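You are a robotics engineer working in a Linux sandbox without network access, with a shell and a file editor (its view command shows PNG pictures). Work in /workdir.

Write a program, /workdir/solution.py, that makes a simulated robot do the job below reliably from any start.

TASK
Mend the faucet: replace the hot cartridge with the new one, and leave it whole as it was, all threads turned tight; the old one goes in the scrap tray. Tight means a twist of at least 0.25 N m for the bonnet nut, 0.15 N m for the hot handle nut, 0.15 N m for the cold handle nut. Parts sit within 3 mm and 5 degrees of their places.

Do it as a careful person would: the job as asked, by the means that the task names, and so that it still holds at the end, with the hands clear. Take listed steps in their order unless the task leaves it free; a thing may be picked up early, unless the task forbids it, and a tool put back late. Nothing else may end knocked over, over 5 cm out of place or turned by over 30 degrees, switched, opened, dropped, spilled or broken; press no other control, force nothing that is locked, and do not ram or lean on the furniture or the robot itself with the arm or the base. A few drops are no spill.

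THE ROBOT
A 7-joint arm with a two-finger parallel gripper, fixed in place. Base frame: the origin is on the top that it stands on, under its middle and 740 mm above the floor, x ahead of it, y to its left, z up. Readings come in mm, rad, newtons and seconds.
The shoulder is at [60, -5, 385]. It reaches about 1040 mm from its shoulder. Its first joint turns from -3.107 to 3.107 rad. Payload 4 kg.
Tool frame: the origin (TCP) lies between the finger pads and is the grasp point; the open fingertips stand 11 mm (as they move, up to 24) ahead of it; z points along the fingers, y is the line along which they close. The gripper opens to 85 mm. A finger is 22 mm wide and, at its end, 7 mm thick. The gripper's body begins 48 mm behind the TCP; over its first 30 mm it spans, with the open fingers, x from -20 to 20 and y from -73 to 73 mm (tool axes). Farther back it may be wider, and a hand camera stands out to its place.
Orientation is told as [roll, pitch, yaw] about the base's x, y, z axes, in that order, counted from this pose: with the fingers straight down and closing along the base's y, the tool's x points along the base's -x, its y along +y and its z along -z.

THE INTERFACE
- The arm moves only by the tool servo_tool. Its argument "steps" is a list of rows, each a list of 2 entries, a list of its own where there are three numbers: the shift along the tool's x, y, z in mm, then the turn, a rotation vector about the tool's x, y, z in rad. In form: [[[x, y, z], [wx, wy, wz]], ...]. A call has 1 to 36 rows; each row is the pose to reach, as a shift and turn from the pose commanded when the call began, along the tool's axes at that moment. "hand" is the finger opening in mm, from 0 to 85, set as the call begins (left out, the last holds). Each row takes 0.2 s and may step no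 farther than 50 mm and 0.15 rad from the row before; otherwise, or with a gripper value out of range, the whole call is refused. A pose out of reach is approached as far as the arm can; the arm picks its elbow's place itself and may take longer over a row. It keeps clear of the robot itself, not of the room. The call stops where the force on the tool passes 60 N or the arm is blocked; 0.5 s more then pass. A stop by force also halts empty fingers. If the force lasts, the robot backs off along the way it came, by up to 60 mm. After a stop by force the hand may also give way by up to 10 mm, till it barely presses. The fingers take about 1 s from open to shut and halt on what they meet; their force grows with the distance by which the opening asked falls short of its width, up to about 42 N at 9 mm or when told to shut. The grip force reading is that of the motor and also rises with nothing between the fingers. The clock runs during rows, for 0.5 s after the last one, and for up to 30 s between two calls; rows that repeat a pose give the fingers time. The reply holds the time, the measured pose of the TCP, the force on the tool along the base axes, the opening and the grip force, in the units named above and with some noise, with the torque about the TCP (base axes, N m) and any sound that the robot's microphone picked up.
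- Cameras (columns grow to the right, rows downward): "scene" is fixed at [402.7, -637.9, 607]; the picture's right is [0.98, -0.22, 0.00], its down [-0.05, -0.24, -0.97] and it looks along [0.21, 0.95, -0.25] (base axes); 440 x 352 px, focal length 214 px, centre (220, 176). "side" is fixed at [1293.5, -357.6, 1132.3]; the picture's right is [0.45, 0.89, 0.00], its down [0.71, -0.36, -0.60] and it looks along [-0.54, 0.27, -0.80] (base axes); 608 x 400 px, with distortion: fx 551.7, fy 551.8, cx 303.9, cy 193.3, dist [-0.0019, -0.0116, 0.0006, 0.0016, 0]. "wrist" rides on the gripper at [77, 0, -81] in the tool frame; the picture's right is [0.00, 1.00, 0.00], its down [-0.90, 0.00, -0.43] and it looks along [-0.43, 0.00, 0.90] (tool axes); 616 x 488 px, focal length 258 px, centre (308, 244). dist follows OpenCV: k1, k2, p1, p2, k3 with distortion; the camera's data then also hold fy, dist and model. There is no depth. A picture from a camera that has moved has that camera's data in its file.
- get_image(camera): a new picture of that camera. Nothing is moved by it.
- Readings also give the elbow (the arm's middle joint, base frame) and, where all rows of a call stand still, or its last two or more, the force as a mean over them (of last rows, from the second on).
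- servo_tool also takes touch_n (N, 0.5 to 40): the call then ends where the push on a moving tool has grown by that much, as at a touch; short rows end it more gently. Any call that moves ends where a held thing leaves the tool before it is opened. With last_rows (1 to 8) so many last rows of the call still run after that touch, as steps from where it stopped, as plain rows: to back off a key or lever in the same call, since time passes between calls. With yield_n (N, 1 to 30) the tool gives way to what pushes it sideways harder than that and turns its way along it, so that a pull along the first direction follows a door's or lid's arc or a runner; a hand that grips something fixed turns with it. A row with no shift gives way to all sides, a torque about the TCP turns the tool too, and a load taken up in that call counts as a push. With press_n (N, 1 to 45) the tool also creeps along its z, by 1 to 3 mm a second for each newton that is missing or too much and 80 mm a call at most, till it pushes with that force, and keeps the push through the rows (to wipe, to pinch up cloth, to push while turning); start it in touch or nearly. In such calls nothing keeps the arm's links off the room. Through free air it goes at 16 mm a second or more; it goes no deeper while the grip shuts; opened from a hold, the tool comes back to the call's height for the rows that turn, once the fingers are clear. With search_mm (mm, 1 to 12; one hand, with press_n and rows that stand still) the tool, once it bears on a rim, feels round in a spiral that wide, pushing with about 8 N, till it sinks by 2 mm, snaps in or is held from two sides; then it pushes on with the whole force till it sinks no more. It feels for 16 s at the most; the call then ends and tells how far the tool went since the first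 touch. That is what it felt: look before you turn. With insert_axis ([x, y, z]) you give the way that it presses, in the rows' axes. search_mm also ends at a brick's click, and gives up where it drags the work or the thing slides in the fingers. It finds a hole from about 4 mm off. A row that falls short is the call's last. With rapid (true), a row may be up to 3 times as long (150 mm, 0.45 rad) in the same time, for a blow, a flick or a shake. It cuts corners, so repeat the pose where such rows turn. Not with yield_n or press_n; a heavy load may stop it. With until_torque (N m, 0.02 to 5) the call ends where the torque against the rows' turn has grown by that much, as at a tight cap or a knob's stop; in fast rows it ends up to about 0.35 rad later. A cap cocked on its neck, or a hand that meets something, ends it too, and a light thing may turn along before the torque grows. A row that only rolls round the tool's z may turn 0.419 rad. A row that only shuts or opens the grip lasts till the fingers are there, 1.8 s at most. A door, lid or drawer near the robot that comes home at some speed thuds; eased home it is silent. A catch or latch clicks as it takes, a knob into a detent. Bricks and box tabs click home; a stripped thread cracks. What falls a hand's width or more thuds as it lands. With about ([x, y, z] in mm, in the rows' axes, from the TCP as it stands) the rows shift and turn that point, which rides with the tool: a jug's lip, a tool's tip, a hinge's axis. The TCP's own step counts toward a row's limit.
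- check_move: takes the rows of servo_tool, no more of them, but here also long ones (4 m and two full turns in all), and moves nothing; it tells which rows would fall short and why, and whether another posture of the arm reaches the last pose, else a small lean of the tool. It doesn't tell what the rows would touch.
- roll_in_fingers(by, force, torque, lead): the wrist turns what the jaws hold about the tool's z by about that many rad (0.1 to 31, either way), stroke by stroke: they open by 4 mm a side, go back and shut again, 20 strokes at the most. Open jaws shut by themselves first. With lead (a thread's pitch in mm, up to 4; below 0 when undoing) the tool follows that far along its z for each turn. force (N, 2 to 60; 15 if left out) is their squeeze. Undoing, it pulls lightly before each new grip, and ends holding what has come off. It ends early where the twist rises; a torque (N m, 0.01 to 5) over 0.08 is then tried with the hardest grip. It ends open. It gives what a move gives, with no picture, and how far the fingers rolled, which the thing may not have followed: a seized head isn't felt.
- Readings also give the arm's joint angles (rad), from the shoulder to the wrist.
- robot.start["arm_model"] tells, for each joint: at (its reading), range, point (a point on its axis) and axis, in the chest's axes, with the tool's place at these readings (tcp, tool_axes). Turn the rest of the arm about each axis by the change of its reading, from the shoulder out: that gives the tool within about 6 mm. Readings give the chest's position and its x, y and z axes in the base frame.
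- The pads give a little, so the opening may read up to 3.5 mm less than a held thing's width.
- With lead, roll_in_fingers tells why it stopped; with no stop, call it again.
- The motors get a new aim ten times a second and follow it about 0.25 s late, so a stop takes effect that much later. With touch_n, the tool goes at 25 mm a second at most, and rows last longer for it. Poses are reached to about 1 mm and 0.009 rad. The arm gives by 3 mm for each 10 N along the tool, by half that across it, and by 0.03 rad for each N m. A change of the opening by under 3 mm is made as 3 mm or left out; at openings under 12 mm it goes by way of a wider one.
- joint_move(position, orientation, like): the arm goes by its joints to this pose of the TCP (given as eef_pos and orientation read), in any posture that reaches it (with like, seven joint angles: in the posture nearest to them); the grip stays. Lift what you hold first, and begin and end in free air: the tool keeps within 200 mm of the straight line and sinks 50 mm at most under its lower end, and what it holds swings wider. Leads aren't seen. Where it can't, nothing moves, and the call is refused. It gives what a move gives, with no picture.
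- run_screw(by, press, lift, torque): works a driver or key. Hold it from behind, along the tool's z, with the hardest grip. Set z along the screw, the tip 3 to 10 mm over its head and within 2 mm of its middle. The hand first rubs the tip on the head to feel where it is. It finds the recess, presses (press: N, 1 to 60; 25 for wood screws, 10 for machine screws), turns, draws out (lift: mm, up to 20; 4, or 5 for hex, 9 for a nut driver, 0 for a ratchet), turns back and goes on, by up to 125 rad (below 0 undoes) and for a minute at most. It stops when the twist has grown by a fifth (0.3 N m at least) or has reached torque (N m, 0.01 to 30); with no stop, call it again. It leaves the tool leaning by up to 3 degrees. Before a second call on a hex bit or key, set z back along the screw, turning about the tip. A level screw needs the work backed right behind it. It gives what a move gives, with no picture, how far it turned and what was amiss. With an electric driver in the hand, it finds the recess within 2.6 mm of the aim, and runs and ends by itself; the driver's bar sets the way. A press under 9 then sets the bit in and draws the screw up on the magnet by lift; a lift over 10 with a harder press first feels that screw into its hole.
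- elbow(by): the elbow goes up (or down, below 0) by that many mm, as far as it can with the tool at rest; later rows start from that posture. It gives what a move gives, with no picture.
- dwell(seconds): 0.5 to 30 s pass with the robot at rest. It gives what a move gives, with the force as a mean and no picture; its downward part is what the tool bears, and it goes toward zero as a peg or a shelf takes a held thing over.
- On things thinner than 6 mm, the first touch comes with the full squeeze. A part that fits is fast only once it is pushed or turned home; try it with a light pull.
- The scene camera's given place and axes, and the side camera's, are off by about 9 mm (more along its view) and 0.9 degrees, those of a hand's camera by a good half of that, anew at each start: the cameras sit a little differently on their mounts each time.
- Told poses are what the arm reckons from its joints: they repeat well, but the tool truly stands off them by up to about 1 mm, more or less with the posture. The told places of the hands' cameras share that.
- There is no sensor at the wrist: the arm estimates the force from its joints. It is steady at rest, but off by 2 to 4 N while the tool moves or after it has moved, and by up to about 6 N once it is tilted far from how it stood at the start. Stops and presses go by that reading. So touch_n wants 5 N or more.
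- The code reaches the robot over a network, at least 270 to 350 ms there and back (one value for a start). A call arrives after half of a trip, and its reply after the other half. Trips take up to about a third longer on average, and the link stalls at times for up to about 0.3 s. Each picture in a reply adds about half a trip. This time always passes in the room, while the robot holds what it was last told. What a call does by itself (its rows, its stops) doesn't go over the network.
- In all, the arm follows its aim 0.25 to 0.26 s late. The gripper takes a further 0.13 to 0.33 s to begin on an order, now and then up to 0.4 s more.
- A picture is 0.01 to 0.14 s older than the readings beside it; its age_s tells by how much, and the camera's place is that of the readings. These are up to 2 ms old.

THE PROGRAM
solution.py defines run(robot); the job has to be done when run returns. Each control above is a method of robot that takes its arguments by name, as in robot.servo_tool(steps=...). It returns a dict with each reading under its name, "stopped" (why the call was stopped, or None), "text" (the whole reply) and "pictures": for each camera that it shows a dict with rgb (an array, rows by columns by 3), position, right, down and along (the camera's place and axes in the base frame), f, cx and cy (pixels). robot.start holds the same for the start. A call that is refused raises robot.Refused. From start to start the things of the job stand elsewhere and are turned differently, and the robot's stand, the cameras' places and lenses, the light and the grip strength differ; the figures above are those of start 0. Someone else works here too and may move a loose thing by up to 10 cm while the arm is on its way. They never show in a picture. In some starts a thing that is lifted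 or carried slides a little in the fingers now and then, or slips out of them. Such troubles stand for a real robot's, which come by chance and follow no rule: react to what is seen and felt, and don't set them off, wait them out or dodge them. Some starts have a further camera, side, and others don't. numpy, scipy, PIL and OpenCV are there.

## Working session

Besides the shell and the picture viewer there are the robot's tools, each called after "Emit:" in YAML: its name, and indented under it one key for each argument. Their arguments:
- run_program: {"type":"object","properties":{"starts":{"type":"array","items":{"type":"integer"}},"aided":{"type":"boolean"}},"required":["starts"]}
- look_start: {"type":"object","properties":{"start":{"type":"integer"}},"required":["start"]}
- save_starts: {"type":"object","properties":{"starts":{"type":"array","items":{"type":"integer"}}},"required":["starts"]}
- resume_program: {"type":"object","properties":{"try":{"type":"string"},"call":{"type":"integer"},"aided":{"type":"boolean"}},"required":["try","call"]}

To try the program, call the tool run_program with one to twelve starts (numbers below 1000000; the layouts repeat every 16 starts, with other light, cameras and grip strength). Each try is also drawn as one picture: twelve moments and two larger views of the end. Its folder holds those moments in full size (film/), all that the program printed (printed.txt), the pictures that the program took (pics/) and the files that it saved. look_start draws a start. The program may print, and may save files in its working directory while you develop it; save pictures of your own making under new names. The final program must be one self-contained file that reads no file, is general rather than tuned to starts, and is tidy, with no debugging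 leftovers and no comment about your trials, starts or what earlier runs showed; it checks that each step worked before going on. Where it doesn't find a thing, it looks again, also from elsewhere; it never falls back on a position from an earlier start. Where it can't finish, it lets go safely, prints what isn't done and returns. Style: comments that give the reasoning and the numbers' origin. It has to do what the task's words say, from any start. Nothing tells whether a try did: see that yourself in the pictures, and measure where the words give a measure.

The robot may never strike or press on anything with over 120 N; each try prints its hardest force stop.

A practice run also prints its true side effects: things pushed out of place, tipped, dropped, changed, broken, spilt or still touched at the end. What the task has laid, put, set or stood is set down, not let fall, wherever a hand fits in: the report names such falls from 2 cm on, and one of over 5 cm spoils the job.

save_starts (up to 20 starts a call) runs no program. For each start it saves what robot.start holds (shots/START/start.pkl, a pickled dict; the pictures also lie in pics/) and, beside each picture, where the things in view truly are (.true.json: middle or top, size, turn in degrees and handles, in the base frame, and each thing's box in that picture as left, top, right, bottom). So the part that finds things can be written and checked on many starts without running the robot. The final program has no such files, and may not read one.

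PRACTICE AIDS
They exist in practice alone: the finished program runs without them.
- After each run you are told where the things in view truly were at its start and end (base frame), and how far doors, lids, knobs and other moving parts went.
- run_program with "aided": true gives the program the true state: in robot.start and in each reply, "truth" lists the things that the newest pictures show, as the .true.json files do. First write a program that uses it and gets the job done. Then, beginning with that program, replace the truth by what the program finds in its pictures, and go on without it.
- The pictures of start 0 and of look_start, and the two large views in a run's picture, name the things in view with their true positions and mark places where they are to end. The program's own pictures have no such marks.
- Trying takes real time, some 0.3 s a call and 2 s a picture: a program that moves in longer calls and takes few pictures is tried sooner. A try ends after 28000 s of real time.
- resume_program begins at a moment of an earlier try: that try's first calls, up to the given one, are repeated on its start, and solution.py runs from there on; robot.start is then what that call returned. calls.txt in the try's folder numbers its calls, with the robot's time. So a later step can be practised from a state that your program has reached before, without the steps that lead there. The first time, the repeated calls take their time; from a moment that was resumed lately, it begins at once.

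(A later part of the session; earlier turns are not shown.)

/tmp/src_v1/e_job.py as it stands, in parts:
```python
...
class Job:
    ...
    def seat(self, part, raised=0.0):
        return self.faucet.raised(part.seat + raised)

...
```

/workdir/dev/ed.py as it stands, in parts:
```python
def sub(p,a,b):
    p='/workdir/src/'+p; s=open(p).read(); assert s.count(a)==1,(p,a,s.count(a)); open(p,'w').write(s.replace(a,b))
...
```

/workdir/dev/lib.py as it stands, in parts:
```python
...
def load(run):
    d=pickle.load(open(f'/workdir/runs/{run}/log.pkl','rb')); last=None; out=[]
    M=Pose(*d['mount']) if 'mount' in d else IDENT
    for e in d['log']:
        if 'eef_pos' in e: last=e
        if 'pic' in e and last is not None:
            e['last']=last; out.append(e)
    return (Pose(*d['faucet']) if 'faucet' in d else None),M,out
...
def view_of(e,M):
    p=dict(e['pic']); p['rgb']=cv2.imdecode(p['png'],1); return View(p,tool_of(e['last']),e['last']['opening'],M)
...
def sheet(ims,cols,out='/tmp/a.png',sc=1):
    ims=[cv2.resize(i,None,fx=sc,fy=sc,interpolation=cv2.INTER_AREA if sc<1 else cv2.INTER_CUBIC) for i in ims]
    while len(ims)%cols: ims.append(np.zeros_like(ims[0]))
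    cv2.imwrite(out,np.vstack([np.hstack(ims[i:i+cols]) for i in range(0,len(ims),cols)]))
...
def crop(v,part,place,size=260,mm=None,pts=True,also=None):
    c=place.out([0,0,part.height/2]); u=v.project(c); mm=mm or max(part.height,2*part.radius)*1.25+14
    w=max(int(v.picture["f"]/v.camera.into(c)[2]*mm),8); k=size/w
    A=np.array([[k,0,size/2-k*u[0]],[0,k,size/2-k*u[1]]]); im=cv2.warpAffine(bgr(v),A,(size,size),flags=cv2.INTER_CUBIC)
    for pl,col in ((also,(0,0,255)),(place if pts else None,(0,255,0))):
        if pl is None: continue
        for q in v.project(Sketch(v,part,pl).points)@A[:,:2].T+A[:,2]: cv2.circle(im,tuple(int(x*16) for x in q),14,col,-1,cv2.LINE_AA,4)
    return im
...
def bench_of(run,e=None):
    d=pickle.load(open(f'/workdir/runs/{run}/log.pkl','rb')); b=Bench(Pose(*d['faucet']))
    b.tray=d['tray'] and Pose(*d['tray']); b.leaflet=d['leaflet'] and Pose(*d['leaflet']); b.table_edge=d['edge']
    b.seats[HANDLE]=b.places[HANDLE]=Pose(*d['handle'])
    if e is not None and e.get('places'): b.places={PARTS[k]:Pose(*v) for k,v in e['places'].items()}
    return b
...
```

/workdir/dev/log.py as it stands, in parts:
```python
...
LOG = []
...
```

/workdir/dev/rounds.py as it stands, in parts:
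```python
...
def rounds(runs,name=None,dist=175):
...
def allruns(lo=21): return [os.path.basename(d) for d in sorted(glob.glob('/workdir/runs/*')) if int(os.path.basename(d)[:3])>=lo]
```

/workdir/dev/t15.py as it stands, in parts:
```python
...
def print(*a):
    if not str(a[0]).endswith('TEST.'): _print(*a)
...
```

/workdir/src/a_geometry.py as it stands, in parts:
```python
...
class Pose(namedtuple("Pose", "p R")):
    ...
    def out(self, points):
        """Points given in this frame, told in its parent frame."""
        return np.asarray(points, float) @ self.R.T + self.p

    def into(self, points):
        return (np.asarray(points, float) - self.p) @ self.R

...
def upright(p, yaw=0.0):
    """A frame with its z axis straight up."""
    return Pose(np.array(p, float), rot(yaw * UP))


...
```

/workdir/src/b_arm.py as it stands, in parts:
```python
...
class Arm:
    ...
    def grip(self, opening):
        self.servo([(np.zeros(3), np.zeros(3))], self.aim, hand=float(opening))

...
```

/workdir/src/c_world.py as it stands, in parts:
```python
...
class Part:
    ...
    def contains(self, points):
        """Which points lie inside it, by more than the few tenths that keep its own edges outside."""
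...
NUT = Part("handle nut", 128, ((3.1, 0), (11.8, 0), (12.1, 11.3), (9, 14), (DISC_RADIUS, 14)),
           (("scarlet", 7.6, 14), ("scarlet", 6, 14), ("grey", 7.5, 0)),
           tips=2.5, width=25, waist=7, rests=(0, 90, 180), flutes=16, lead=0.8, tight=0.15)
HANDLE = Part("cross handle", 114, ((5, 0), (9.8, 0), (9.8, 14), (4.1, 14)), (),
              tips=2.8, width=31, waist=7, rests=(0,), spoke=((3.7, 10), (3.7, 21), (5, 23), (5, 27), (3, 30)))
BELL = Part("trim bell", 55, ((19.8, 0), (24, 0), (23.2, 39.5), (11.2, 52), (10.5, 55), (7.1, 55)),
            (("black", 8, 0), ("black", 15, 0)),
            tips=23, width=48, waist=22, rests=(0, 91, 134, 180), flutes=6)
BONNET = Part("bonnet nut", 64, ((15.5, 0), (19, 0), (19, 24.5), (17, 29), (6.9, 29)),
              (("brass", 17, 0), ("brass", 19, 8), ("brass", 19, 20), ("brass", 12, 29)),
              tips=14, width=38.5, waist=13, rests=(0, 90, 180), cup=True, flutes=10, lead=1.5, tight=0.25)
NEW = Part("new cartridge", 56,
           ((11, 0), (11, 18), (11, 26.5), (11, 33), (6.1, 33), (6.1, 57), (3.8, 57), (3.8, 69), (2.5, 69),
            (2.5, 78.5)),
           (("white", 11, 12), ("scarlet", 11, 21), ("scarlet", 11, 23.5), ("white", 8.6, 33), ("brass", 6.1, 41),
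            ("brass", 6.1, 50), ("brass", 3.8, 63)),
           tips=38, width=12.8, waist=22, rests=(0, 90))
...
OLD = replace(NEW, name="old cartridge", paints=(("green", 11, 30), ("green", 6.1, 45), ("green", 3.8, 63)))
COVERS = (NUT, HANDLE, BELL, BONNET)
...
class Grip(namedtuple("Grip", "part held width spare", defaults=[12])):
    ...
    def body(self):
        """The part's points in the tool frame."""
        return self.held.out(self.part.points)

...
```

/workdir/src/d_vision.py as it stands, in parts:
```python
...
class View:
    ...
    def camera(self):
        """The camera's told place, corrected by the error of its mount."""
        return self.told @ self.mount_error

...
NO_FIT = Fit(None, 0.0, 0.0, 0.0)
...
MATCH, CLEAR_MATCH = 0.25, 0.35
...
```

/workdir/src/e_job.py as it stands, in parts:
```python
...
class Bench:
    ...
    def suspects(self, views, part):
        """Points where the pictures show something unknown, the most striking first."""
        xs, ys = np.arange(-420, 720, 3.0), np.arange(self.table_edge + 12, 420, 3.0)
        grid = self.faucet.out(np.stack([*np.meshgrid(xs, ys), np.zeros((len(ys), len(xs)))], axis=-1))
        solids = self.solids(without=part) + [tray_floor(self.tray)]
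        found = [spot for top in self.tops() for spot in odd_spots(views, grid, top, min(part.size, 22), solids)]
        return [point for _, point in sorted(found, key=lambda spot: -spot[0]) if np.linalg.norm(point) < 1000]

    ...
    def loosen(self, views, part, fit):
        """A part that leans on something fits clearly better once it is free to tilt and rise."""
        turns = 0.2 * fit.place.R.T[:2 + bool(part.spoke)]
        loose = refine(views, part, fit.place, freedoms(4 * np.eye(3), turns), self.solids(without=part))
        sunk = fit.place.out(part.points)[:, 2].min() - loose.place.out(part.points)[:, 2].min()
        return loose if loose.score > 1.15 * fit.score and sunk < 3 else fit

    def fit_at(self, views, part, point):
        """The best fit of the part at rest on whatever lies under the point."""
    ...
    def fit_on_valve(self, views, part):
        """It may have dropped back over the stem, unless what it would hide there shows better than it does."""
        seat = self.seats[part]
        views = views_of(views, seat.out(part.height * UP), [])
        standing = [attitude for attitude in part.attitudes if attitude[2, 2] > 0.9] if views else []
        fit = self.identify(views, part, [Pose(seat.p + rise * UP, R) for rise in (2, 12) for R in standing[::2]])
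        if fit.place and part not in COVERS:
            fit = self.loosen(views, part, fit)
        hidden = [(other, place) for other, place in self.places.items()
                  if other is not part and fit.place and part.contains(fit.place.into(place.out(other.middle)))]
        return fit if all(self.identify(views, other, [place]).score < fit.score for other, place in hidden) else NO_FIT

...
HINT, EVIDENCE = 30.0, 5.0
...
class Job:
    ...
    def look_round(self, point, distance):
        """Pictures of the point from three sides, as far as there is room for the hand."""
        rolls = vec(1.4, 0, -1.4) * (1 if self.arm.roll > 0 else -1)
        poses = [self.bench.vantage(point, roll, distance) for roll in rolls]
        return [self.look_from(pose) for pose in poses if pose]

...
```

```bash
cd /workdir && cat dev/rounds.py dev/lib.py dev/ed.py dev/t15.py dev/mkresume.py; ls runs | tail -20; ls
```

```text
exec(open('/workdir/dev/lib.py').read())
def rounds(runs,name=None,dist=175):
    for run in runs:
        try: F,M,E=load(run)
        except Exception: continue
        for i,e in enumerate(E):
            if 'round' in e and e['round'][2]==dist and (name is None or e['round'][0]==name):
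                part=PARTS[e['round'][0]]; es=[x for x in E[max(i-2,0):i+1] if x['n']>e['n']-12]
                b=bench_of(run,e); b.places.pop(part,None)
                ts=[t for t in (truth_of(x,part,e['round'][1]) for x in es) if t]
                yield run,e['n'],part,b,[view_of(x,M) for x in es],np.array(e['round'][1]),(ts[-1] if ts else None)
def allruns(lo=21): return [os.path.basename(d) for d in sorted(glob.glob('/workdir/runs/*')) if int(os.path.basename(d)[:3])>=lo]
import sys,pickle,glob,os
sys.path.insert(0,'/workdir/dev')
for _f in sorted(glob.glob('/workdir/src/*.py')): exec(compile(open(_f).read(),_f,'exec'))
IDENT=Pose(np.zeros(3),np.eye(3))
def load(run):
    d=pickle.load(open(f'/workdir/runs/{run}/log.pkl','rb')); last=None; out=[]
    M=Pose(*d['mount']) if 'mount' in d else IDENT
    for e in d['log']:
        if 'eef_pos' in e: last=e
        if 'pic' in e and last is not None:
            e['last']=last; out.append(e)
    return (Pose(*d['faucet']) if 'faucet' in d else None),M,out
def tool_of(e): return Pose(np.array(e['eef_pos'],float),Rotation.from_euler('xyz',e['orientation']).as_matrix()@FINGERS_DOWN)
def view_of(e,M):
    p=dict(e['pic']); p['rgb']=cv2.imdecode(p['png'],1); return View(p,tool_of(e['last']),e['last']['opening'],M)
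def bgr(v): return np.ascontiguousarray(v.rgb[...,::-1]).astype(np.uint8)
def draw(im,v,pts,c=(0,255,0),r=1,k=1):
    for u in v.project(np.reshape(pts,(-1,3))):
        if np.isfinite(u).all() and abs(u).max()<3000: cv2.circle(im,tuple(int(x*16) for x in (u+.5)*k-.5),int(r*16),c,-1,cv2.LINE_AA,4)
def sheet(ims,cols,out='/tmp/a.png',sc=1):
    ims=[cv2.resize(i,None,fx=sc,fy=sc,interpolation=cv2.INTER_AREA if sc<1 else cv2.INTER_CUBIC) for i in ims]
    while len(ims)%cols: ims.append(np.zeros_like(ims[0]))
    cv2.imwrite(out,np.vstack([np.hstack(ims[i:i+cols]) for i in range(0,len(ims),cols)]))
PARTS={p.name:p for p in (NUT,HANDLE,BELL,BONNET,OLD,NEW)}
TNAME={'handle nut':'hot handle nut','old cartridge':'hot cartridge'}
def crop(v,part,place,size=260,mm=None,pts=True,also=None):
    c=place.out([0,0,part.height/2]); u=v.project(c); mm=mm or max(part.height,2*part.radius)*1.25+14
    w=max(int(v.picture["f"]/v.camera.into(c)[2]*mm),8); k=size/w
    A=np.array([[k,0,size/2-k*u[0]],[0,k,size/2-k*u[1]]]); im=cv2.warpAffine(bgr(v),A,(size,size),flags=cv2.INTER_CUBIC)
    for pl,col in ((also,(0,0,255)),(place if pts else None,(0,255,0))):
        if pl is None: continue
        for q in v.project(Sketch(v,part,pl).points)@A[:,:2].T+A[:,2]: cv2.circle(im,tuple(int(x*16) for x in q),14,col,-1,cv2.LINE_AA,4)
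    return im
def truth_of(e,part,near):
    c=[t for t in e.get('truth') or [] if t['name']==TNAME.get(part.name,part.name)]
    return min(c,key=lambda t:np.linalg.norm(np.array(t['centre'])-near)) if c else None
def bench_of(run,e=None):
    d=pickle.load(open(f'/workdir/runs/{run}/log.pkl','rb')); b=Bench(Pose(*d['faucet']))
    b.tray=d['tray'] and Pose(*d['tray']); b.leaflet=d['leaflet'] and Pose(*d['leaflet']); b.table_edge=d['edge']
    b.seats[HANDLE]=b.places[HANDLE]=Pose(*d['handle'])
    if e is not None and e.get('places'): b.places={PARTS[k]:Pose(*v) for k,v in e['places'].items()}
    return b
def file_view(run,n,M,opening=60):
    import json
    f=f'/workdir/runs/{run}/pics/{n:03d}_wrist'; d=json.load(open(f+'.json')); d['rgb']=cv2.imread(f+'.png')[...,::-1]
    A=Rotation.from_matrix(np.column_stack([d['right'],d['down'],d['along']])).as_matrix()
    C=Rotation.from_matrix(np.column_stack([[0,1,0],[-0.903,0,-0.43],[-0.43,0,0.903]])).as_matrix()
    R=A@C.T
    return View(d,Pose(np.array(d['position'])-R@CAMERA,R),opening,M)
def pic_numbers(run): return sorted(int(os.path.basename(f).split('_')[0]) for f in glob.glob(f'/workdir/runs/{run}/pics/*wrist.png'))
def recalibrate(run,guess,count=16):
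    S=[]
    for n in pic_numbers(run)[1:count]:
        v=file_view(run,n,IDENT,85)
        for disc,colour in ((HOT_DISC,v.red),(COLD_DISC,v.blue)):
            for c in find_discs(v,colour,guess.out(disc),40)[:1]: S.append((v,disc,v.project(c)))
    return calibrate(S,guess)
def sub(p,a,b):
    p='/workdir/src/'+p; s=open(p).read(); assert s.count(a)==1,(p,a,s.count(a)); open(p,'w').write(s.replace(a,b))
def between(p,a,b,new):
    p='/workdir/src/'+p; s=open(p).read(); assert s.count(a)==1,(a,s.count(a)); i=s.index(a); j=s.index(b,i); open(p,'w').write(s[:i]+new+s[j:])
class Dropper(Dev):
    """lets go of the carried part at a random moment of a carry"""
    def __init__(self,robot):
        super().__init__(robot)
        self.rng=rng=np.random.default_rng(int(abs(robot.start['eef_pos'][0])*10+abs(robot.start['contact_force'][0])*1000)+SEED); self.fuse=None; self.count={}; self.dropped=None
        arm=self.arm; servo=arm.servo
        def rigged(rows,end,**o):
            if self.fuse is not None and arm.load and 'hand' not in o and 'press_n' not in o:
                d=np.cumsum(np.linalg.norm(np.diff([np.zeros(3)]+[r[0] for r in rows],axis=0),axis=1))
                if d[-1]>self.fuse:
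                    k=int(np.argmax(d>self.fuse)); self.fuse=None; part=arm.load; arm.load=None; start=arm.aim
                    poses=[start@Pose(np.array(r[0]),rot(r[1])) for r in rows]
                    k0=max(k-2,0)
                    if k0: servo(rows[:k0],poses[k0-1],**o)
                    at=poses[k]@self.grip.held; w=arm.opening
                    self.dropped=(part,self.bench.faucet.into(at.p),arm.robot.n)
                    arm.follow(poses[k0:k+1],hand=float(w+7))
                    arm.follow(straight(arm.aim,arm.aim,5)*2)
                    arm.grip(0); arm.load=part
                    if arm.opening>3: print('  ',arm.robot.n,'drop',part.name,'z',round(at.p[2]),'closed to',arm.opening)
                    raise Mishap('TEST')
                self.fuse-=d[-1]
            return servo(rows,end,**o)
        arm.servo=rigged
    def carry(self,grip,rest):
        super().carry(grip,rest); self.fuse=None
        if self.rng.uniform()<P_DROP and self.count.get(self.stepname,0)<1:
            self.fuse=self.rng.uniform(5,420)
        self.count[self.stepname]=1
    def persist(self,name,*a):
        self.stepname=name; return super().persist(name,*a)
    def search(self,part,near):
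        d,self.dropped=self.dropped,None; n=self.arm.robot.n; self.budget=6
        try: super().search(part,near)
        finally:
            F=self.bench.faucet; p=self.bench.places.get(part); t=self.truth(part,near)
            print('  ',n,'search',part.name,'from',d and np.round(d[1]).astype(int).tolist(),'at',p and (np.round(F.into(p.out(part.middle))).astype(int).tolist(),round(np.degrees(p.tilt))),'calls',self.arm.robot.n-n,'' if p else t and np.round(F.into(t['centre'])))
    def find_in(self,views,part,tried):
        if super().find_in(views,part,tried): return True
        self.budget=getattr(self,'budget',9)-1
        if self.budget<=0: raise Failure('search budget')
        return False
_print=print
def print(*a):
    if not str(a[0]).endswith('TEST.'): _print(*a)
SEED=2; P_DROP=0.5
Job=Dropper
# mkresume.py RUN CALL FIRSTSTEP NSTEPS [nosearch] -> dev/t16.py, solution.py
exec(open('/workdir/dev/lib.py').read())
run,call,first,count=sys.argv[1],*map(int,sys.argv[2:5]); L=lambda P:[np.round(P[0],6).tolist(),np.round(P[1],9).tolist()]
d=pickle.load(open(f'/workdir/runs/{run}/log.pkl','rb')); S={k:L(d[k]) for k in ('faucet','mount','tray','leaflet','handle')}; S['edge']=float(d['edge'])
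e=next(e for e in d['log'] if e['n']>call and e.get('places')); S['places']={k:L(v) for k,v in e['places'].items()}
open('/workdir/dev/t16.py','w').write('STATE='+repr(S)+f'''
class Resumed(Dev):
    def __init__(self,robot):
        super().__init__(robot)
        P=lambda x:Pose(*map(np.array,x)); parts={{p.name:p for p in COVERS+(OLD,NEW)}}
        self.mount_error=P(STATE['mount']); b=self.bench=Bench(P(STATE['faucet'])); b.tray=P(STATE['tray']); b.leaflet=P(STATE['leaflet']); b.table_edge=STATE['edge']
        b.seats[HANDLE]=P(STATE['handle']); b.places={{parts[k]:P(v) for k,v in STATE['places'].items()}}; self.arm.faucet=b.faucet
    def find_in(self,views,part,tried):
        if super().find_in(views,part,tried): return True
        self.budget=getattr(self,'budget',9)-1
        if self.budget<=0: raise Failure('search budget')
        return False
    def steps(self):
        s=super().steps()[{first}:{first+count}]
        return [('x',lambda part:self.search(part,self.arm.pose.p),s[0][2])]*{int(len(sys.argv)<6)}+s
Job=Resumed; VERBOSE=True
''')
os.system('sh /workdir/dev/mk.sh t16'); print(list(S['places']))
065_start204
066_start201
067_start207
068_start208
068_start209
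068_start210
068_start211
068_start212
068_start213
068_start214
068_start215
069_start211
070_start216
070_start217
070_start218
070_start219
070_start220
070_start221
070_start222
070_start223
__pycache__
dev
pics
runs
shots
solution.py
src
start0
```

```bash
cd /workdir && cp -r src dev/src_v9 && cat > /tmp/e1.py <<'EOF'
exec(open('dev/ed.py').read())
sub('e_job.py','''        if fit.place and part not in COVERS:
            fit = self.loosen(views, part, fit)
        hidden = [(other, place) for other, place in self.places.items()
                  if other is not part and fit.place and part.contains(fit.place.into(place.out(other.middle)))]
''','''        # No part can sink below its seat; what matches there is the valve's own body.
        if fit.place is None or fit.place.p[2] < seat.p[2] - 3:
            return NO_FIT
        if part not in COVERS:
            fit = self.loosen(views, part, fit)
        hidden = [(other, place) for other, place in self.places.items()
                  if other is not part and part.contains(fit.place.into(place.out(other.middle)))]
''')
EOF
python3 /tmp/e1.py
cat > /tmp/q.py <<'EOF'
exec(open('/workdir/dev/rounds.py').read())
for dist in (175,290):
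  for run,n,part,b,views,pt,t in rounds(['070_start216','070_start219'],'bonnet nut',dist):
    f=b.fit_on_valve(views,part)
    print(dist,run,n,np.round(b.faucet.into(pt)),f.place and np.round(b.faucet.into(f.place.p)),np.round(f[1:],2), t and np.round(b.faucet.into(t['centre'])))
EOF
python3 /tmp/q.py
```

```text
175 070_start216 387 [ 0.  0. 68.] None [0. 0. 0.] [ 79. 143.  21.]
175 070_start216 408 [ 0.  0. 73.] None [0. 0. 0.] [ 79. 143.  21.]
175 070_start216 428 [ 0.  0. 67.] None [0. 0. 0.] [ 79. 143.  21.]
175 070_start216 448 [ 0.  0. 73.] None [0. 0. 0.] [ 79. 143.  21.]
175 070_start216 468 [ 0.  0. 67.] None [0. 0. 0.] [ 79. 143.  21.]
175 070_start216 488 [ 0.  0. 73.] None [0. 0. 0.] [ 79. 143.  21.]
175 070_start216 508 [ 0.  0. 67.] None [0. 0. 0.] [ 79. 143.  21.]
175 070_start216 528 [ 0.  0. 67.] None [0. 0. 0.] [ 79. 143.  21.]
175 070_start216 548 [ 0.  0. 73.] None [0. 0. 0.] [ 79. 143.  21.]
175 070_start216 568 [ 0.  0. 73.] None [0. 0. 0.] [ 79. 143.  21.]
175 070_start216 588 [ 0.  0. 74.] None [0. 0. 0.] [ 79. 143.  21.]
175 070_start219 210 [ 0.  0. 67.] None [0. 0. 0.] None
175 070_start219 231 [ 0.  0. 67.] None [0. 0. 0.] None
175 070_start219 251 [ 0.  0. 67.] None [0. 0. 0.] None
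175 070_start219 271 [ 0.  0. 67.] None [0. 0. 0.] None
175 070_start219 291 [ 0.  0. 67.] None [0. 0. 0.] None
175 070_start219 311 [ 0.  0. 67.] None [0. 0. 0.] None
175 070_start219 331 [ 0.  0. 67.] None [0. 0. 0.] None
175 070_start219 351 [ 0.  0. 67.] None [0. 0. 0.] None
175 070_start219 371 [ 0.  0. 67.] None [0. 0. 0.] None
175 070_start219 391 [ 0.  0. 67.] None [0. 0. 0.] None
175 070_start219 411 [ 0.  0. 67.] None [0. 0. 0.] None
290 070_start216 381 [81. 67.  0.] None [0. 0. 0.] [ 79. 143.  21.]
290 070_start216 402 [ 0. -0.  0.] None [0. 0. 0.] [ 79. 143.  21.]
290 070_start216 422 [ 0. -0.  0.] None [0. 0. 0.] [ 79. 143.  21.]
290 070_start216 442 [ 0. -0.  0.] None [0. 0. 0.] [ 79. 143.  21.]
290 070_start216 462 [0. 0. 0.] None [0. 0. 0.] [ 79. 143.  21.]
290 070_start216 482 [0. 0. 0.] None [0. 0. 0.] [ 79. 143.  21.]
290 070_start216 502 [0. 0. 0.] None [0. 0. 0.] [ 79. 143.  21.]
290 070_start216 522 [0. 0. 0.] None [0. 0. 0.] [ 79. 143.  21.]
290 070_start216 542 [0. 0. 0.] None [0. 0. 0.] [ 79. 143.  21.]
290 070_start216 562 [ 0. -0.  0.] None [0. 0. 0.] [ 79. 143.  21.]
290 070_start216 582 [ 0. -0.  0.] None [0. 0. 0.] [ 79. 143.  21.]
290 070_start219 204 [36. 31.  0.] None [0. 0. 0.] None
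290 070_start219 225 [-0.  0.  0.] None [0. 0. 0.] None
290 070_start219 245 [-0. -0.  0.] None [0. 0. 0.] None
290 070_start219 265 [-0. -0.  0.] None [0. 0. 0.] None
290 070_start219 285 [-0.  0.  0.] None [0. 0. 0.] None
290 070_start219 305 [-0.  0.  0.] None [0. 0. 0.] None
290 070_start219 325 [0. 1. 0.] None [0. 0. 0.] None
290 070_start219 345 [-0. -0.  0.] None [0. 0. 0.] None
290 070_start219 365 [-0.  0.  0.] None [0. 0. 0.] None
290 070_start219 385 [-0.  0.  0.] None [0. 0. 0.] None
290 070_start219 405 [-0.  0.  0.] None [0. 0. 0.] None
```

```bash
cd /workdir && cat dev/dev.py dev/log.py dev/mk.sh; ls dev
```

```text
NAMES={NUT:'hot handle nut',HANDLE:'cross handle',BELL:'trim bell',BONNET:'bonnet nut',OLD:'hot cartridge',NEW:'new cartridge'}
import time as _time
VERBOSE=False
def r1(x): return np.round(np.asarray(x,float),1).tolist()
LAST=[None]
_refine=refine
def refine(views,part,*a,**k):
    LAST[0]=_refine(views,part,*a,**k); return LAST[0]
class LogBench(Bench):
    def identify(self,views,part,guesses):
        LAST[0]=fit=super().identify(views,part,guesses)
        if fit.place: LOG[-1].setdefault('fits',[]).append((part.name,len(views),tuple(fit.place),*fit[1:]))
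        self.last=fit
        return fit
    def loosen(self,*a):
        self.loose=super().loosen(*a); return self.loose
Bench=LogBench
class Dev(Job):
    def __init__(self,robot):
        super().__init__(robot); JOB.append(self)
    def truth(self,part,near):
        c=[t for t in self.arm.robot.truth or [] if t['name']==NAMES[part]]
        return min(c,key=lambda t:np.linalg.norm(np.array(t['centre'])-near)) if c else None
    def say(self,tag,part,place,always=False,extra=''):
        mid=place.out(part.middle); t=self.truth(part,mid); tilt=round(np.degrees(place.tilt))
        LOG[-1].setdefault('notes',[]).append((tag,part.name,tuple(place),extra))
        if t is None:
            if always: print(' ',self.arm.robot.n,tag,part.name,np.round(mid).tolist(),'t',tilt,extra)
        elif always or VERBOSE or np.linalg.norm(t['centre']-mid)>2.5 or abs(t['tilt']-tilt)>3:
            print(' ',self.arm.robot.n,tag,part.name,'off',np.round(t['centre']-mid).tolist(),'t',t['tilt'],'vs',tilt,extra)
    def look(self):
        v=super().look()
        LOG[-1].update(places={p.name:tuple(x) for p,x in self.bench.places.items()} if self.bench else {},
                       grip=(self.grip.part.name,tuple(self.grip.held),self.grip.width) if self.grip else None)
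        return v
    def look_round(self,point,distance):
        views=super().look_round(point,distance); LOG[-1]['round']=(self.lost.name,point,distance); return views
    lost=NEW
    def search(self,part,near):
        self.lost=part; super().search(part,near)
    def track(self,part):
        n=self.arm.robot.n; ok=super().track(part); f=self.bench.last
        if ok: self.say('track',part,self.bench.places[part],f.agreement<0.33,f'{f.agreement:.2f} shown {f.shown:.2f}')
        else: print(' ',n+1,'TRACK LOST',part.name,[round(float(x),2) for x in LOG[n]['fits'][0][3:]])
        return ok
    def examine(self,part,guess):
        self.lost=part; self.bench.loose=None; ok=super().examine(part,guess); f=self.bench.loose or self.bench.last
        self.say('examine' if ok else 'EXAMINE NO',part,self.bench.places.get(part,f.place or guess),not ok or f.agreement<0.33,f'{f.agreement:.2f} {f.score:.0f}')
        return ok
    def put_on(self,part):
        super().put_on(part)
        gap=(self.arm.pose@self.grip.held).p[2]-part.seat-part.lead*4-15*(part is NEW)
        if abs(gap)>2: print(' ',self.arm.robot.n,'on',part.name,round(gap,1))
    def check_grip(self):
        try: super().check_grip()
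        finally:
            place=self.arm.pose@self.grip.held; d=(LAST[0].place.p-place.p)@self.arm.pose.R[:,0]
            self.say('in hand',self.grip.part,place,abs(d)>0.7 or LAST[0].agreement<0.3,f'moved {d:.1f} {LAST[0].agreement:.2f}')
    def persist(self,*a):
        try: return super().persist(*a)
        except Failure: raise
        except Exception:
            import traceback; traceback.print_exc(); raise
    def rake(self,part):
        place=self.bench.places[part]; t=self.truth(part,place.p); super().rake(part)
        if t:
            g=self.bench.places[part].p-place.p; u=self.truth(part,place.p); d=np.array(u['centre'])-t['centre'] if u else np.zeros(3)
            print(' ',self.arm.robot.n,'rake',part.name,t['tilt'],'want',round(np.linalg.norm(g)),'gain',round(d@unit(g)),'of',round(np.linalg.norm(d)))
    def make_room(self,part):
        print(' ',self.arm.robot.n,'make room',part.name,np.round(self.bench.faucet.into(self.bench.places[part].out(part.middle))).tolist()); super().make_room(part)
    def park(self):
        t0=(self.arm.aim@self.grip.held).tilt
        if t0>0.2: print(' ',self.arm.robot.n,'park',self.grip.part.name,round(np.degrees(t0)),'->',round(np.degrees(Pose(0,self.rest).tilt)))
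        super().park()
JOB=[]; _run=run; Job=Dev
def run(robot):
    try: _run(Logged(robot))
    finally:
        print('calls',JOB[-1].arm.robot.n,'cpu',round(_time.process_time())); dump(JOB[-1])


# ---- dev logging
import pickle, inspect
LOG = []
class Logged:
    def __init__(self, robot):
        self._r = robot; self.start = robot.start; self.Refused = robot.Refused; self.truth = robot.start.get('truth'); self.n = 0
    def __getattr__(self, name):
        f = getattr(self._r, name)
        def call(**k):
            r = f(**k); self.n += 1
            if r.get('truth') is not None: self.truth = r['truth']
            st = [s.function for s in inspect.stack(0)[1:9]]
            e = {a: b for a, b in r.items() if a != 'pictures'}
            e.update(n=self.n, call=name, stack=st, args={a: b for a, b in k.items() if a != 'steps'}, rows=len(k.get('steps', [])), tag=TAG[0])
            if r.get('pictures', {}).get('wrist'):
                p = dict(r['pictures']['wrist']); p['png'] = cv2.imencode('.png', p.pop('rgb'))[1]; e['pic'] = p
            LOG.append(e)
            return r
        return call
TAG = ['']
def dump(job=None):
    extra = {}
    if job is not None and job.bench is not None:
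        b = job.bench
        extra = dict(faucet=tuple(b.faucet), mount=tuple(job.mount_error), tray=b.tray and tuple(b.tray), leaflet=b.leaflet and tuple(b.leaflet), edge=b.table_edge, handle=tuple(b.seats[HANDLE]))
    pickle.dump(dict(log=LOG, **extra), open('log.pkl', 'wb'))
#!/bin/sh
cd /workdir && cat src/*.py dev/log.py dev/dev.py dev/$1.py > solution.py && python3 -m py_compile solution.py && echo built $1
base.py
dev.py
ed.py
falls.py
final_v1.py
final_v2.py
final_v3.py
final_v4.py
final_v5.py
geo.py
lib.py
log.py
mc.py
mc2.py
mk.sh
mkresume.py
mkstate.py
mont.py
near.py
py
rounds.py
sheet.py
src_stick
src_v3
src_v4
src_v5
src_v6
src_v7_is_v4
src_v8_is_v5
src_v9
state105.py
state5006.py
state6022.py
state_059_start6017.py
sub.py
t0.py
t1.py
t10.py
t11.py
t12.py
t13.py
t14.py
t15.py
t16.py
t2.py
t3.py
t4.py
t5.py
t6.py
t7.py
t8.py
t9.py
tail.py
truth.py
under.py
```

```bash
cd /workdir && cat > dev/t17.py <<'EOF'
class Valve(Dev):
    def steps(self):
        out=[]
        for k,s in enumerate(super().steps()[:7]):
            out+= [s,('x',lambda k=k:self.shots(k))]
        return out
    def shots(self,k):
        F=self.bench.faucet
        self.arm.grip(30)
        for z,d in ((0,290),((135,128,100,80,80,90,90)[k],175)):
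            self.look_round(F.out([0,0,z]),d); LOG[-1]['stage']=k
Job=Valve
EOF
sh dev/mk.sh t17
```

```text
built t17
```

Emit:
run_program:
  starts: [224,225,226,227,232,235]
  aided: true

```text
start 224: the program ran to its end; ended at 680 s after 308 calls; force stops 0; side effects: none; picture: runs/071_start224/film.png
truly, at the start (base frame, mm): new cartridge middle [747.0, 84.0, 40.0], turned 94.0 degrees; trim bell middle [449.0, 40.0, 83.0], turned 0.0 degrees; cross handle middle [449.0, 40.0, 121.0], turned 0.0 degrees; trim bell middle [651.0, 40.0, 83.0], turned 0.0 degrees; cross handle middle [651.0, 40.0, 121.0], turned 0.0 degrees; hot handle nut middle [449.0, 40.0, 135.0], turned 0.0 degrees; cold handle nut middle [651.0, 40.0, 135.0], turned 0.0 degrees; scrap tray inside top [894.0, 72.0, 4.0], turned 15.0 degrees; leaflet middle [370.0, 375.0, 133.0], turned 15.0 degrees
truly, at the end (base frame, mm): new cartridge middle [449.0, 40.0, 96.0], turned 95.0 degrees; trim bell middle [468.0, 156.0, 28.0], turned 15.0 degrees; cross handle middle [364.0, 187.0, 7.0], turned 0.0 degrees; trim bell middle [651.0, 40.0, 83.0], turned 0.0 degrees; cross handle middle [651.0, 40.0, 121.0], turned 0.0 degrees; bonnet nut middle [319.0, 37.0, 15.0], turned -21.0 degrees; hot handle nut middle [319.0, 112.0, 7.0], turned -19.0 degrees; cold handle nut middle [651.0, 40.0, 135.0], turned 0.0 degrees; hot cartridge middle [880.0, 66.0, 44.0], turned -1.0 degrees; scrap tray inside top [894.0, 72.0, 4.0], turned 15.0 degrees; leaflet middle [370.0, 375.0, 133.0], turned 15.0 degrees
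The faucet is mended.
calls 308 cpu 39

start 225: the program ran to its end; ended at 1124 s after 602 calls; force stops 0; side effects: none; picture: runs/071_start225/film.png
truly, at the start (base frame, mm): new cartridge middle [786.0, -204.0, 40.0], turned -87.0 degrees; trim bell middle [449.0, -110.0, 83.0], turned 0.0 degrees; cross handle middle [449.0, -110.0, 121.0], turned 0.0 degrees; trim bell middle [651.0, -110.0, 83.0], turned 0.0 degrees; cross handle middle [651.0, -110.0, 121.0], turned 0.0 degrees; hot handle nut middle [449.0, -110.0, 135.0], turned 0.0 degrees; cold handle nut middle [651.0, -110.0, 135.0], turned 0.0 degrees; scrap tray inside top [828.0, 33.0, 4.0], turned 7.0 degrees
truly, at the end (base frame, mm): new cartridge middle [450.0, -110.0, 96.0], turned -88.0 degrees; trim bell middle [454.0, 8.0, 28.0], turned 12.0 degrees; cross handle middle [305.0, -112.0, 7.0], turned 0.0 degrees; trim bell middle [651.0, -110.0, 83.0], turned 0.0 degrees; cross handle middle [651.0, -110.0, 121.0], turned 0.0 degrees; bonnet nut middle [529.0, 67.0, 15.0], turned -3.0 degrees; hot handle nut middle [329.0, -8.0, 7.0], turned -72.0 degrees; cold handle nut middle [651.0, -110.0, 135.0], turned 0.0 degrees; hot cartridge middle [828.0, 36.0, 15.0], turned -83.0 degrees; scrap tray inside top [828.0, 33.0, 4.0], turned 7.0 degrees; leaflet middle [468.0, 242.0, 133.0], turned 18.0 degrees
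While taking off the handle nut: it slipped out of the fingers.
While scrapping the old cartridge: it slipped out of the fingers.
  368 examine old cartridge off [-1.0, -1.0, -0.0] t 90 vs 90 0.33 169
  378 examine old cartridge off [-1.0, -1.0, -0.0] t 90 vs 90 0.32 163
While scrapping the old cartridge: this grip does not reach into the tray.
  389 park old cartridge 90 -> 90
  408 examine old cartridge off [-1.0, -1.0, -0.0] t 90 vs 90 0.32 153
While scrapping the old cartridge: this grip does not reach into the tray.
  435 park old cartridge 88 -> 90
  558 in hand new cartridge off [1.0, -0.0, -0.0] t 0 vs 0 moved 0.8 0.51
The faucet is mended.
calls 602 cpu 80

start 226: the program ran to its end; ended at 760 s after 323 calls; force stops 0; side effects: none; picture: runs/071_start226/film.png
truly, at the start (base frame, mm): new cartridge middle [679.0, -39.0, 40.0], turned -18.0 degrees; trim bell middle [399.0, 40.0, 83.0], turned 0.0 degrees; cross handle middle [399.0, 40.0, 121.0], turned 0.0 degrees; trim bell middle [601.0, 40.0, 83.0], turned 0.0 degrees; cross handle middle [601.0, 40.0, 121.0], turned 0.0 degrees; hot handle nut middle [399.0, 40.0, 135.0], turned 0.0 degrees; cold handle nut middle [601.0, 40.0, 135.0], turned 0.0 degrees; scrap tray inside top [820.0, 87.0, 4.0], turned -32.0 degrees
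truly, at the end (base frame, mm): new cartridge middle [399.0, 40.0, 96.0], turned -12.0 degrees; trim bell middle [434.0, 159.0, 28.0], turned 15.0 degrees; cross handle middle [345.0, 203.0, 7.0], turned 1.0 degrees; trim bell middle [601.0, 40.0, 83.0], turned 0.0 degrees; cross handle middle [601.0, 40.0, 121.0], turned 0.0 degrees; bonnet nut middle [509.0, 218.0, 15.0], turned -3.0 degrees; hot handle nut middle [284.0, 144.0, 7.0], turned -2.0 degrees; cold handle nut middle [601.0, 40.0, 135.0], turned 0.0 degrees; hot cartridge middle [780.0, 95.0, 44.0], turned 0.0 degrees; scrap tray inside top [820.0, 87.0, 4.0], turned -32.0 degrees; leaflet middle [315.0, 380.0, 133.0], turned 0.0 degrees
While fitting the new cartridge: it slipped out of the fingers.
The faucet is mended.
calls 323 cpu 64

start 227: the program ran to its end; ended at 658 s after 301 calls; force stops 0; side effects: none; picture: runs/071_start227/film.png
truly, at the start (base frame, mm): new cartridge middle [710.0, -22.0, 40.0], turned 145.0 degrees; trim bell middle [399.0, 40.0, 83.0], turned 0.0 degrees; cross handle middle [399.0, 40.0, 121.0], turned 0.0 degrees; trim bell middle [601.0, 40.0, 83.0], turned 0.0 degrees; cross handle middle [601.0, 40.0, 121.0], turned 0.0 degrees; hot handle nut middle [399.0, 40.0, 135.0], turned 0.0 degrees; cold handle nut middle [601.0, 40.0, 135.0], turned 0.0 degrees; scrap tray inside top [814.0, 170.0, 4.0], turned 2.0 degrees
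truly, at the end (base frame, mm): new cartridge middle [399.0, 40.0, 96.0], turned 145.0 degrees; trim bell middle [464.0, 158.0, 28.0], turned 15.0 degrees; cross handle middle [375.0, 217.0, 7.0], turned 0.0 degrees; trim bell middle [601.0, 40.0, 83.0], turned 0.0 degrees; cross handle middle [601.0, 40.0, 121.0], turned 0.0 degrees; bonnet nut middle [494.0, 248.0, 15.0], turned -3.0 degrees; hot handle nut middle [284.0, 144.0, 7.0], turned -18.0 degrees; cold handle nut middle [601.0, 40.0, 135.0], turned 0.0 degrees; hot cartridge middle [779.0, 143.0, 44.0], turned 0.0 degrees; scrap tray inside top [814.0, 170.0, 4.0], turned 2.0 degrees; leaflet middle [320.0, 405.0, 133.0], turned 10.0 degrees
The faucet is mended.
calls 301 cpu 34

start 232: the program ran to its end; ended at 653 s after 302 calls; force stops 0; side effects: none; picture: runs/071_start232/film.png
truly, at the start (base frame, mm): new cartridge middle [761.0, 60.0, 40.0], turned 26.0 degrees; trim bell middle [399.0, -10.0, 83.0], turned 0.0 degrees; cross handle middle [399.0, -10.0, 121.0], turned 0.0 degrees; trim bell middle [601.0, -10.0, 83.0], turned 0.0 degrees; cross handle middle [601.0, -10.0, 121.0], turned 0.0 degrees; hot handle nut middle [399.0, -10.0, 135.0], turned 0.0 degrees; cold handle nut middle [601.0, -10.0, 135.0], turned 0.0 degrees; scrap tray inside top [755.0, 182.0, 4.0], turned 6.0 degrees
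truly, at the end (base frame, mm): new cartridge middle [399.0, -10.0, 96.0], turned 26.0 degrees; trim bell middle [389.0, 94.0, 28.0], turned 30.0 degrees; cross handle middle [449.0, 154.0, 7.0], turned 45.0 degrees; trim bell middle [601.0, -10.0, 83.0], turned 0.0 degrees; cross handle middle [601.0, -10.0, 121.0], turned 0.0 degrees; bonnet nut middle [554.0, 169.0, 15.0], turned -3.0 degrees; hot handle nut middle [299.0, 109.0, 7.0], turned -4.0 degrees; cold handle nut middle [601.0, -10.0, 135.0], turned 0.0 degrees; hot cartridge middle [758.0, 184.0, 44.0], turned 1.0 degrees; scrap tray inside top [755.0, 182.0, 4.0], turned 6.0 degrees; leaflet middle [402.0, 318.0, 133.0], turned 14.0 degrees
The faucet is mended.
calls 302 cpu 37

start 235: the program ran to its end; ended at 867 s after 387 calls; force stops 0; side effects: none; picture: runs/071_start235/film.png
truly, at the start (base frame, mm): new cartridge middle [430.0, 303.0, 40.0], turned 104.0 degrees; trim bell middle [324.0, 311.0, 83.0], turned 45.0 degrees; cross handle middle [324.0, 311.0, 121.0], turned 45.0 degrees; trim bell middle [467.0, 453.0, 83.0], turned 45.0 degrees; cross handle middle [467.0, 453.0, 121.0], turned 45.0 degrees; hot handle nut middle [324.0, 311.0, 135.0], turned 45.0 degrees; cold handle nut middle [467.0, 453.0, 135.0], turned 45.0 degrees; scrap tray inside top [621.0, 590.0, 4.0], turned -118.0 degrees; leaflet middle [31.0, 428.0, 133.0], turned 31.0 degrees
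truly, at the end (base frame, mm): new cartridge middle [325.0, 311.0, 96.0], turned -161.0 degrees; trim bell middle [255.0, 387.0, 28.0], turned 135.0 degrees; cross handle middle [183.0, 334.0, 7.0], turned 30.0 degrees; trim bell middle [467.0, 453.0, 83.0], turned 45.0 degrees; cross handle middle [467.0, 453.0, 121.0], turned 45.0 degrees; bonnet nut middle [298.0, 536.0, 15.0], turned 13.0 degrees; hot handle nut middle [233.0, 197.0, 7.0], turned 10.0 degrees; cold handle nut middle [467.0, 453.0, 135.0], turned 45.0 degrees; hot cartridge middle [604.0, 556.0, 44.0], turned 50.0 degrees; scrap tray inside top [621.0, 590.0, 4.0], turned -118.0 degrees; leaflet middle [31.0, 428.0, 133.0], turned 31.0 degrees
  274 track new cartridge off [0.0, -4.0, 1.0] t 0 vs 0 0.51 shown 1.00
While fitting the new cartridge: it slipped out of the fingers.
  330 in hand new cartridge off [2.0, 1.0, -15.0] t 0 vs 0 moved 7.3 0.29
While fitting the new cartridge: it has slid in the fingers.
  355 in hand new cartridge off [2.0, 1.0, -0.0] t 0 vs 0 moved 0.7 0.51
The faucet is mended.
calls 387 cpu 63
```

```bash
cd /workdir && cat > dev/valvetest.py <<'EOF'
exec(open('/workdir/dev/rounds.py').read())
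CASES={0:[(NUT,1)],1:[(NUT,0),(HANDLE,1)],2:[(HANDLE,0),(BELL,1)],3:[(BELL,0),(BONNET,1)],4:[(BONNET,0),(OLD,1)],5:[(OLD,0),(NEW,0)],6:[(NEW,1),(BONNET,0)]}
out={}
for run in [r for r in allruns(71) if r.startswith('071')]:
    F,M,E=load(run)
    for i,e in enumerate(E):
        if 'stage' not in e: continue
        views=[view_of(x,M) for x in E[i-2:i+1] if x['n']>e['n']-12]
        for part,there in CASES[e['stage']]:
            b=bench_of(run,e); b.places.pop(part,None)
            fit=b.fit_on_valve(views,part); ok=fit.score>HINT
            if ok and e['round'][2]==175:
                fit=b.loosen(views,part,fit)
                ok=not(fit.score < EVIDENCE * min(part.size, 22) * np.clip(fit.shown / 0.7, 0.5, 1) or fit.agreement < MATCH)
            out.setdefault((part.name,there,e['stage'],e['round'][2]),[]).append('-' if fit.place is None else f"{'Y' if ok else 'n'} {fit.score:.0f} {fit.agreement:.2f} {fit.place.p[2]-part.seat:+.0f}")
for k in sorted(out): print(k,' | '.join(out[k]))
EOF
python3 dev/valvetest.py
```

```text
('bonnet nut', 0, 4, 175) - | - | - | - | - | -
('bonnet nut', 0, 4, 290) - | - | - | - | - | -
('bonnet nut', 0, 6, 175) - | - | - | - | - | -
('bonnet nut', 0, 6, 290) - | - | - | Y 90 0.26 -3 | - | -
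('bonnet nut', 1, 3, 175) Y 472 0.56 -1 | Y 433 0.53 -1 | Y 310 0.47 -1 | Y 486 0.57 -1 | Y 424 0.53 -1 | Y 417 0.51 -1
('bonnet nut', 1, 3, 290) Y 459 0.53 -1 | Y 441 0.51 -1 | Y 301 0.45 -1 | Y 470 0.54 -1 | Y 436 0.51 -1 | Y 394 0.46 -1
('cross handle', 0, 2, 175) - | - | - | n -59 0.08 -2 | - | -
('cross handle', 0, 2, 290) - | - | - | - | - | -
('cross handle', 1, 1, 175) Y 264 0.45 -0 | Y 241 0.43 +1 | Y 243 0.43 -0 | Y 275 0.47 -0 | Y 251 0.44 -0 | Y 216 0.40 -0
('cross handle', 1, 1, 290) Y 233 0.44 -1 | Y 220 0.43 -1 | Y 200 0.40 -0 | Y 252 0.46 -1 | Y 233 0.44 -1 | Y 191 0.39 +0
('handle nut', 0, 1, 175) - | - | - | - | - | -
('handle nut', 0, 1, 290) n -150 0.03 +13 | n -152 0.03 +15 | n -141 0.04 +12 | n -153 0.03 +10 | n -160 0.02 +13 | n -144 0.04 +13
('handle nut', 1, 0, 175) Y 324 0.45 -2 | Y 301 0.42 -0 | Y 302 0.42 -1 | Y 316 0.44 -1 | Y 306 0.43 -0 | Y 266 0.38 -2
('handle nut', 1, 0, 290) Y 234 0.38 -1 | Y 262 0.36 -1 | Y 217 0.37 -1 | Y 252 0.40 -1 | Y 224 0.36 -1 | Y 206 0.35 -1
('new cartridge', 0, 5, 175) - | - | - | - | - | -
('new cartridge', 0, 5, 290) - | - | - | - | - | -
('new cartridge', 1, 6, 175) Y 326 0.54 -0 | Y 361 0.60 +0 | Y 244 0.48 +0 | Y 309 0.51 -1 | Y 279 0.51 -1 | Y 278 0.48 -1
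('new cartridge', 1, 6, 290) Y 350 0.51 +0 | Y 372 0.54 +1 | Y 280 0.48 +1 | Y 370 0.51 -0 | Y 309 0.46 -0 | Y 303 0.45 +0
('old cartridge', 0, 5, 175) - | - | - | - | - | -
('old cartridge', 0, 5, 290) - | - | - | - | - | -
('old cartridge', 1, 4, 175) Y 249 0.43 +0 | Y 236 0.46 +0 | Y 186 0.42 +1 | Y 252 0.49 -1 | Y 186 0.43 -0 | Y 230 0.41 -0
('old cartridge', 1, 4, 290) Y 266 0.46 -0 | Y 214 0.44 +0 | Y 189 0.42 +1 | Y 264 0.50 +0 | Y 208 0.45 -0 | Y 210 0.39 -0
('trim bell', 0, 3, 175) - | - | - | - | - | -
('trim bell', 0, 3, 290) - | - | - | - | - | -
('trim bell', 1, 2, 175) Y 547 0.51 -1 | Y 521 0.48 -1 | Y 454 0.44 -1 | Y 534 0.50 -1 | Y 516 0.49 -1 | Y 500 0.47 -1
('trim bell', 1, 2, 290) Y 512 0.49 -1 | Y 469 0.46 -1 | Y 471 0.46 -1 | Y 523 0.49 -1 | Y 490 0.47 -1 | Y 456 0.45 -1
```

```bash
cd /workdir && cat > /tmp/q.py <<'EOF'
exec(open('/workdir/dev/rounds.py').read())
ims=[]
for run,n,part,b,views,pt,t in rounds(['070_start218'],'handle nut',290):
    T=b.faucet.out([13,49,7])
    print(n,np.round(b.faucet.into(pt)),t and (np.round(b.faucet.into(t['centre'])),t['tilt']),[np.round(b.faucet.into(v.camera.p)).tolist() for v in views])
    print('   ',[np.round(b.faucet.into(s)).tolist() for s in b.suspects(views,part)[:6]])
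    f=b.fit_at(views,part,T); print('   fit',f.place and np.round(b.faucet.into(f.place.out(part.middle))),np.round(f[1:],2))
    for v in views: ims.append(crop(v,part,upright(T-[0,0,7]),200,120,pts=False))
sheet(ims,6)
EOF
python3 /tmp/q.py
```

```text
84 [ 11. 105.   0.] (array([13., 49.,  7.]), 180) [[-6.0, 193.0, 281.0], [96.0, 138.0, 280.0], [57.0, 27.0, 281.0]]
    [[15.0, 49.0, 12.0], [-204.0, -146.0, 12.0], [-171.0, -146.0, 12.0], [18.0, 49.0, 65.0], [-21.0, 49.0, 65.0], [-42.0, 61.0, 12.0]]
   fit [ 2. 30. 12.] [-10.45   0.1    0.13]
90 [100.  90.   0.] (array([13., 49.,  7.]), 180) [[137.0, 7.0, 281.0], [188.0, 111.0, 281.0], [94.0, 180.0, 281.0]]
    [[24.0, 49.0, 12.0], [-168.0, -146.0, 12.0], [-138.0, -146.0, 12.0], [-0.0, -35.0, 65.0], [99.0, 49.0, 65.0], [189.0, -38.0, 65.0]]
   fit [14. 53.  7.] [7.28 0.21 0.69]
102 [-100.   90.    0.] (array([13., 49.,  7.]), 180) [[-9.0, 37.0, 307.0], [5.0, 151.0, 303.0], [-102.0, 195.0, 308.0]]
    [[6.0, 49.0, 12.0], [-45.0, 49.0, 65.0], [-45.0, -146.0, 12.0], [0.0, -146.0, 12.0], [-48.0, 67.0, 12.0], [171.0, 49.0, 65.0]]
   fit [ 8. 53. 12.] [-3.2   0.22  0.82]
108 [100. -98.   0.] (array([13., 49.,  7.]), 180) [[141.0, -17.0, 281.0], [195.0, -127.0, 309.0], [88.0, -188.0, 281.0]]
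    [[6.0, -38.0, 65.0], [198.0, -38.0, 65.0], [-183.0, 64.0, 12.0], [-180.0, -35.0, 12.0], [-177.0, 232.0, 12.0], [-201.0, -74.0, 12.0]]
   fit None [0. 0. 0.]
114 [-100.  -98.    0.] (array([13., 49.,  7.]), 180) [[-122.0, -195.0, 300.0], [-11.0, -165.0, 295.0], [-12.0, -52.0, 298.0]]
    [[-3.0, -41.0, 65.0], [189.0, -80.0, 12.0], [-48.0, -41.0, 65.0], [-21.0, 31.0, 65.0], [-192.0, -59.0, 12.0], [276.0, -71.0, 12.0]]
   fit None [0. 0. 0.]
121 [300.  90.   0.] (array([13., 49.,  7.]), 180) [[301.0, 181.0, 281.0], [389.0, 104.0, 281.0], [328.0, 4.0, 281.0]]
    [[21.0, 49.0, 12.0], [21.0, -146.0, 12.0], [24.0, -26.0, 65.0], [210.0, -35.0, 65.0], [315.0, -146.0, 12.0], [105.0, 49.0, 65.0]]
   fit [ 6. 47. 12.] [26.04  0.24  0.46]
```

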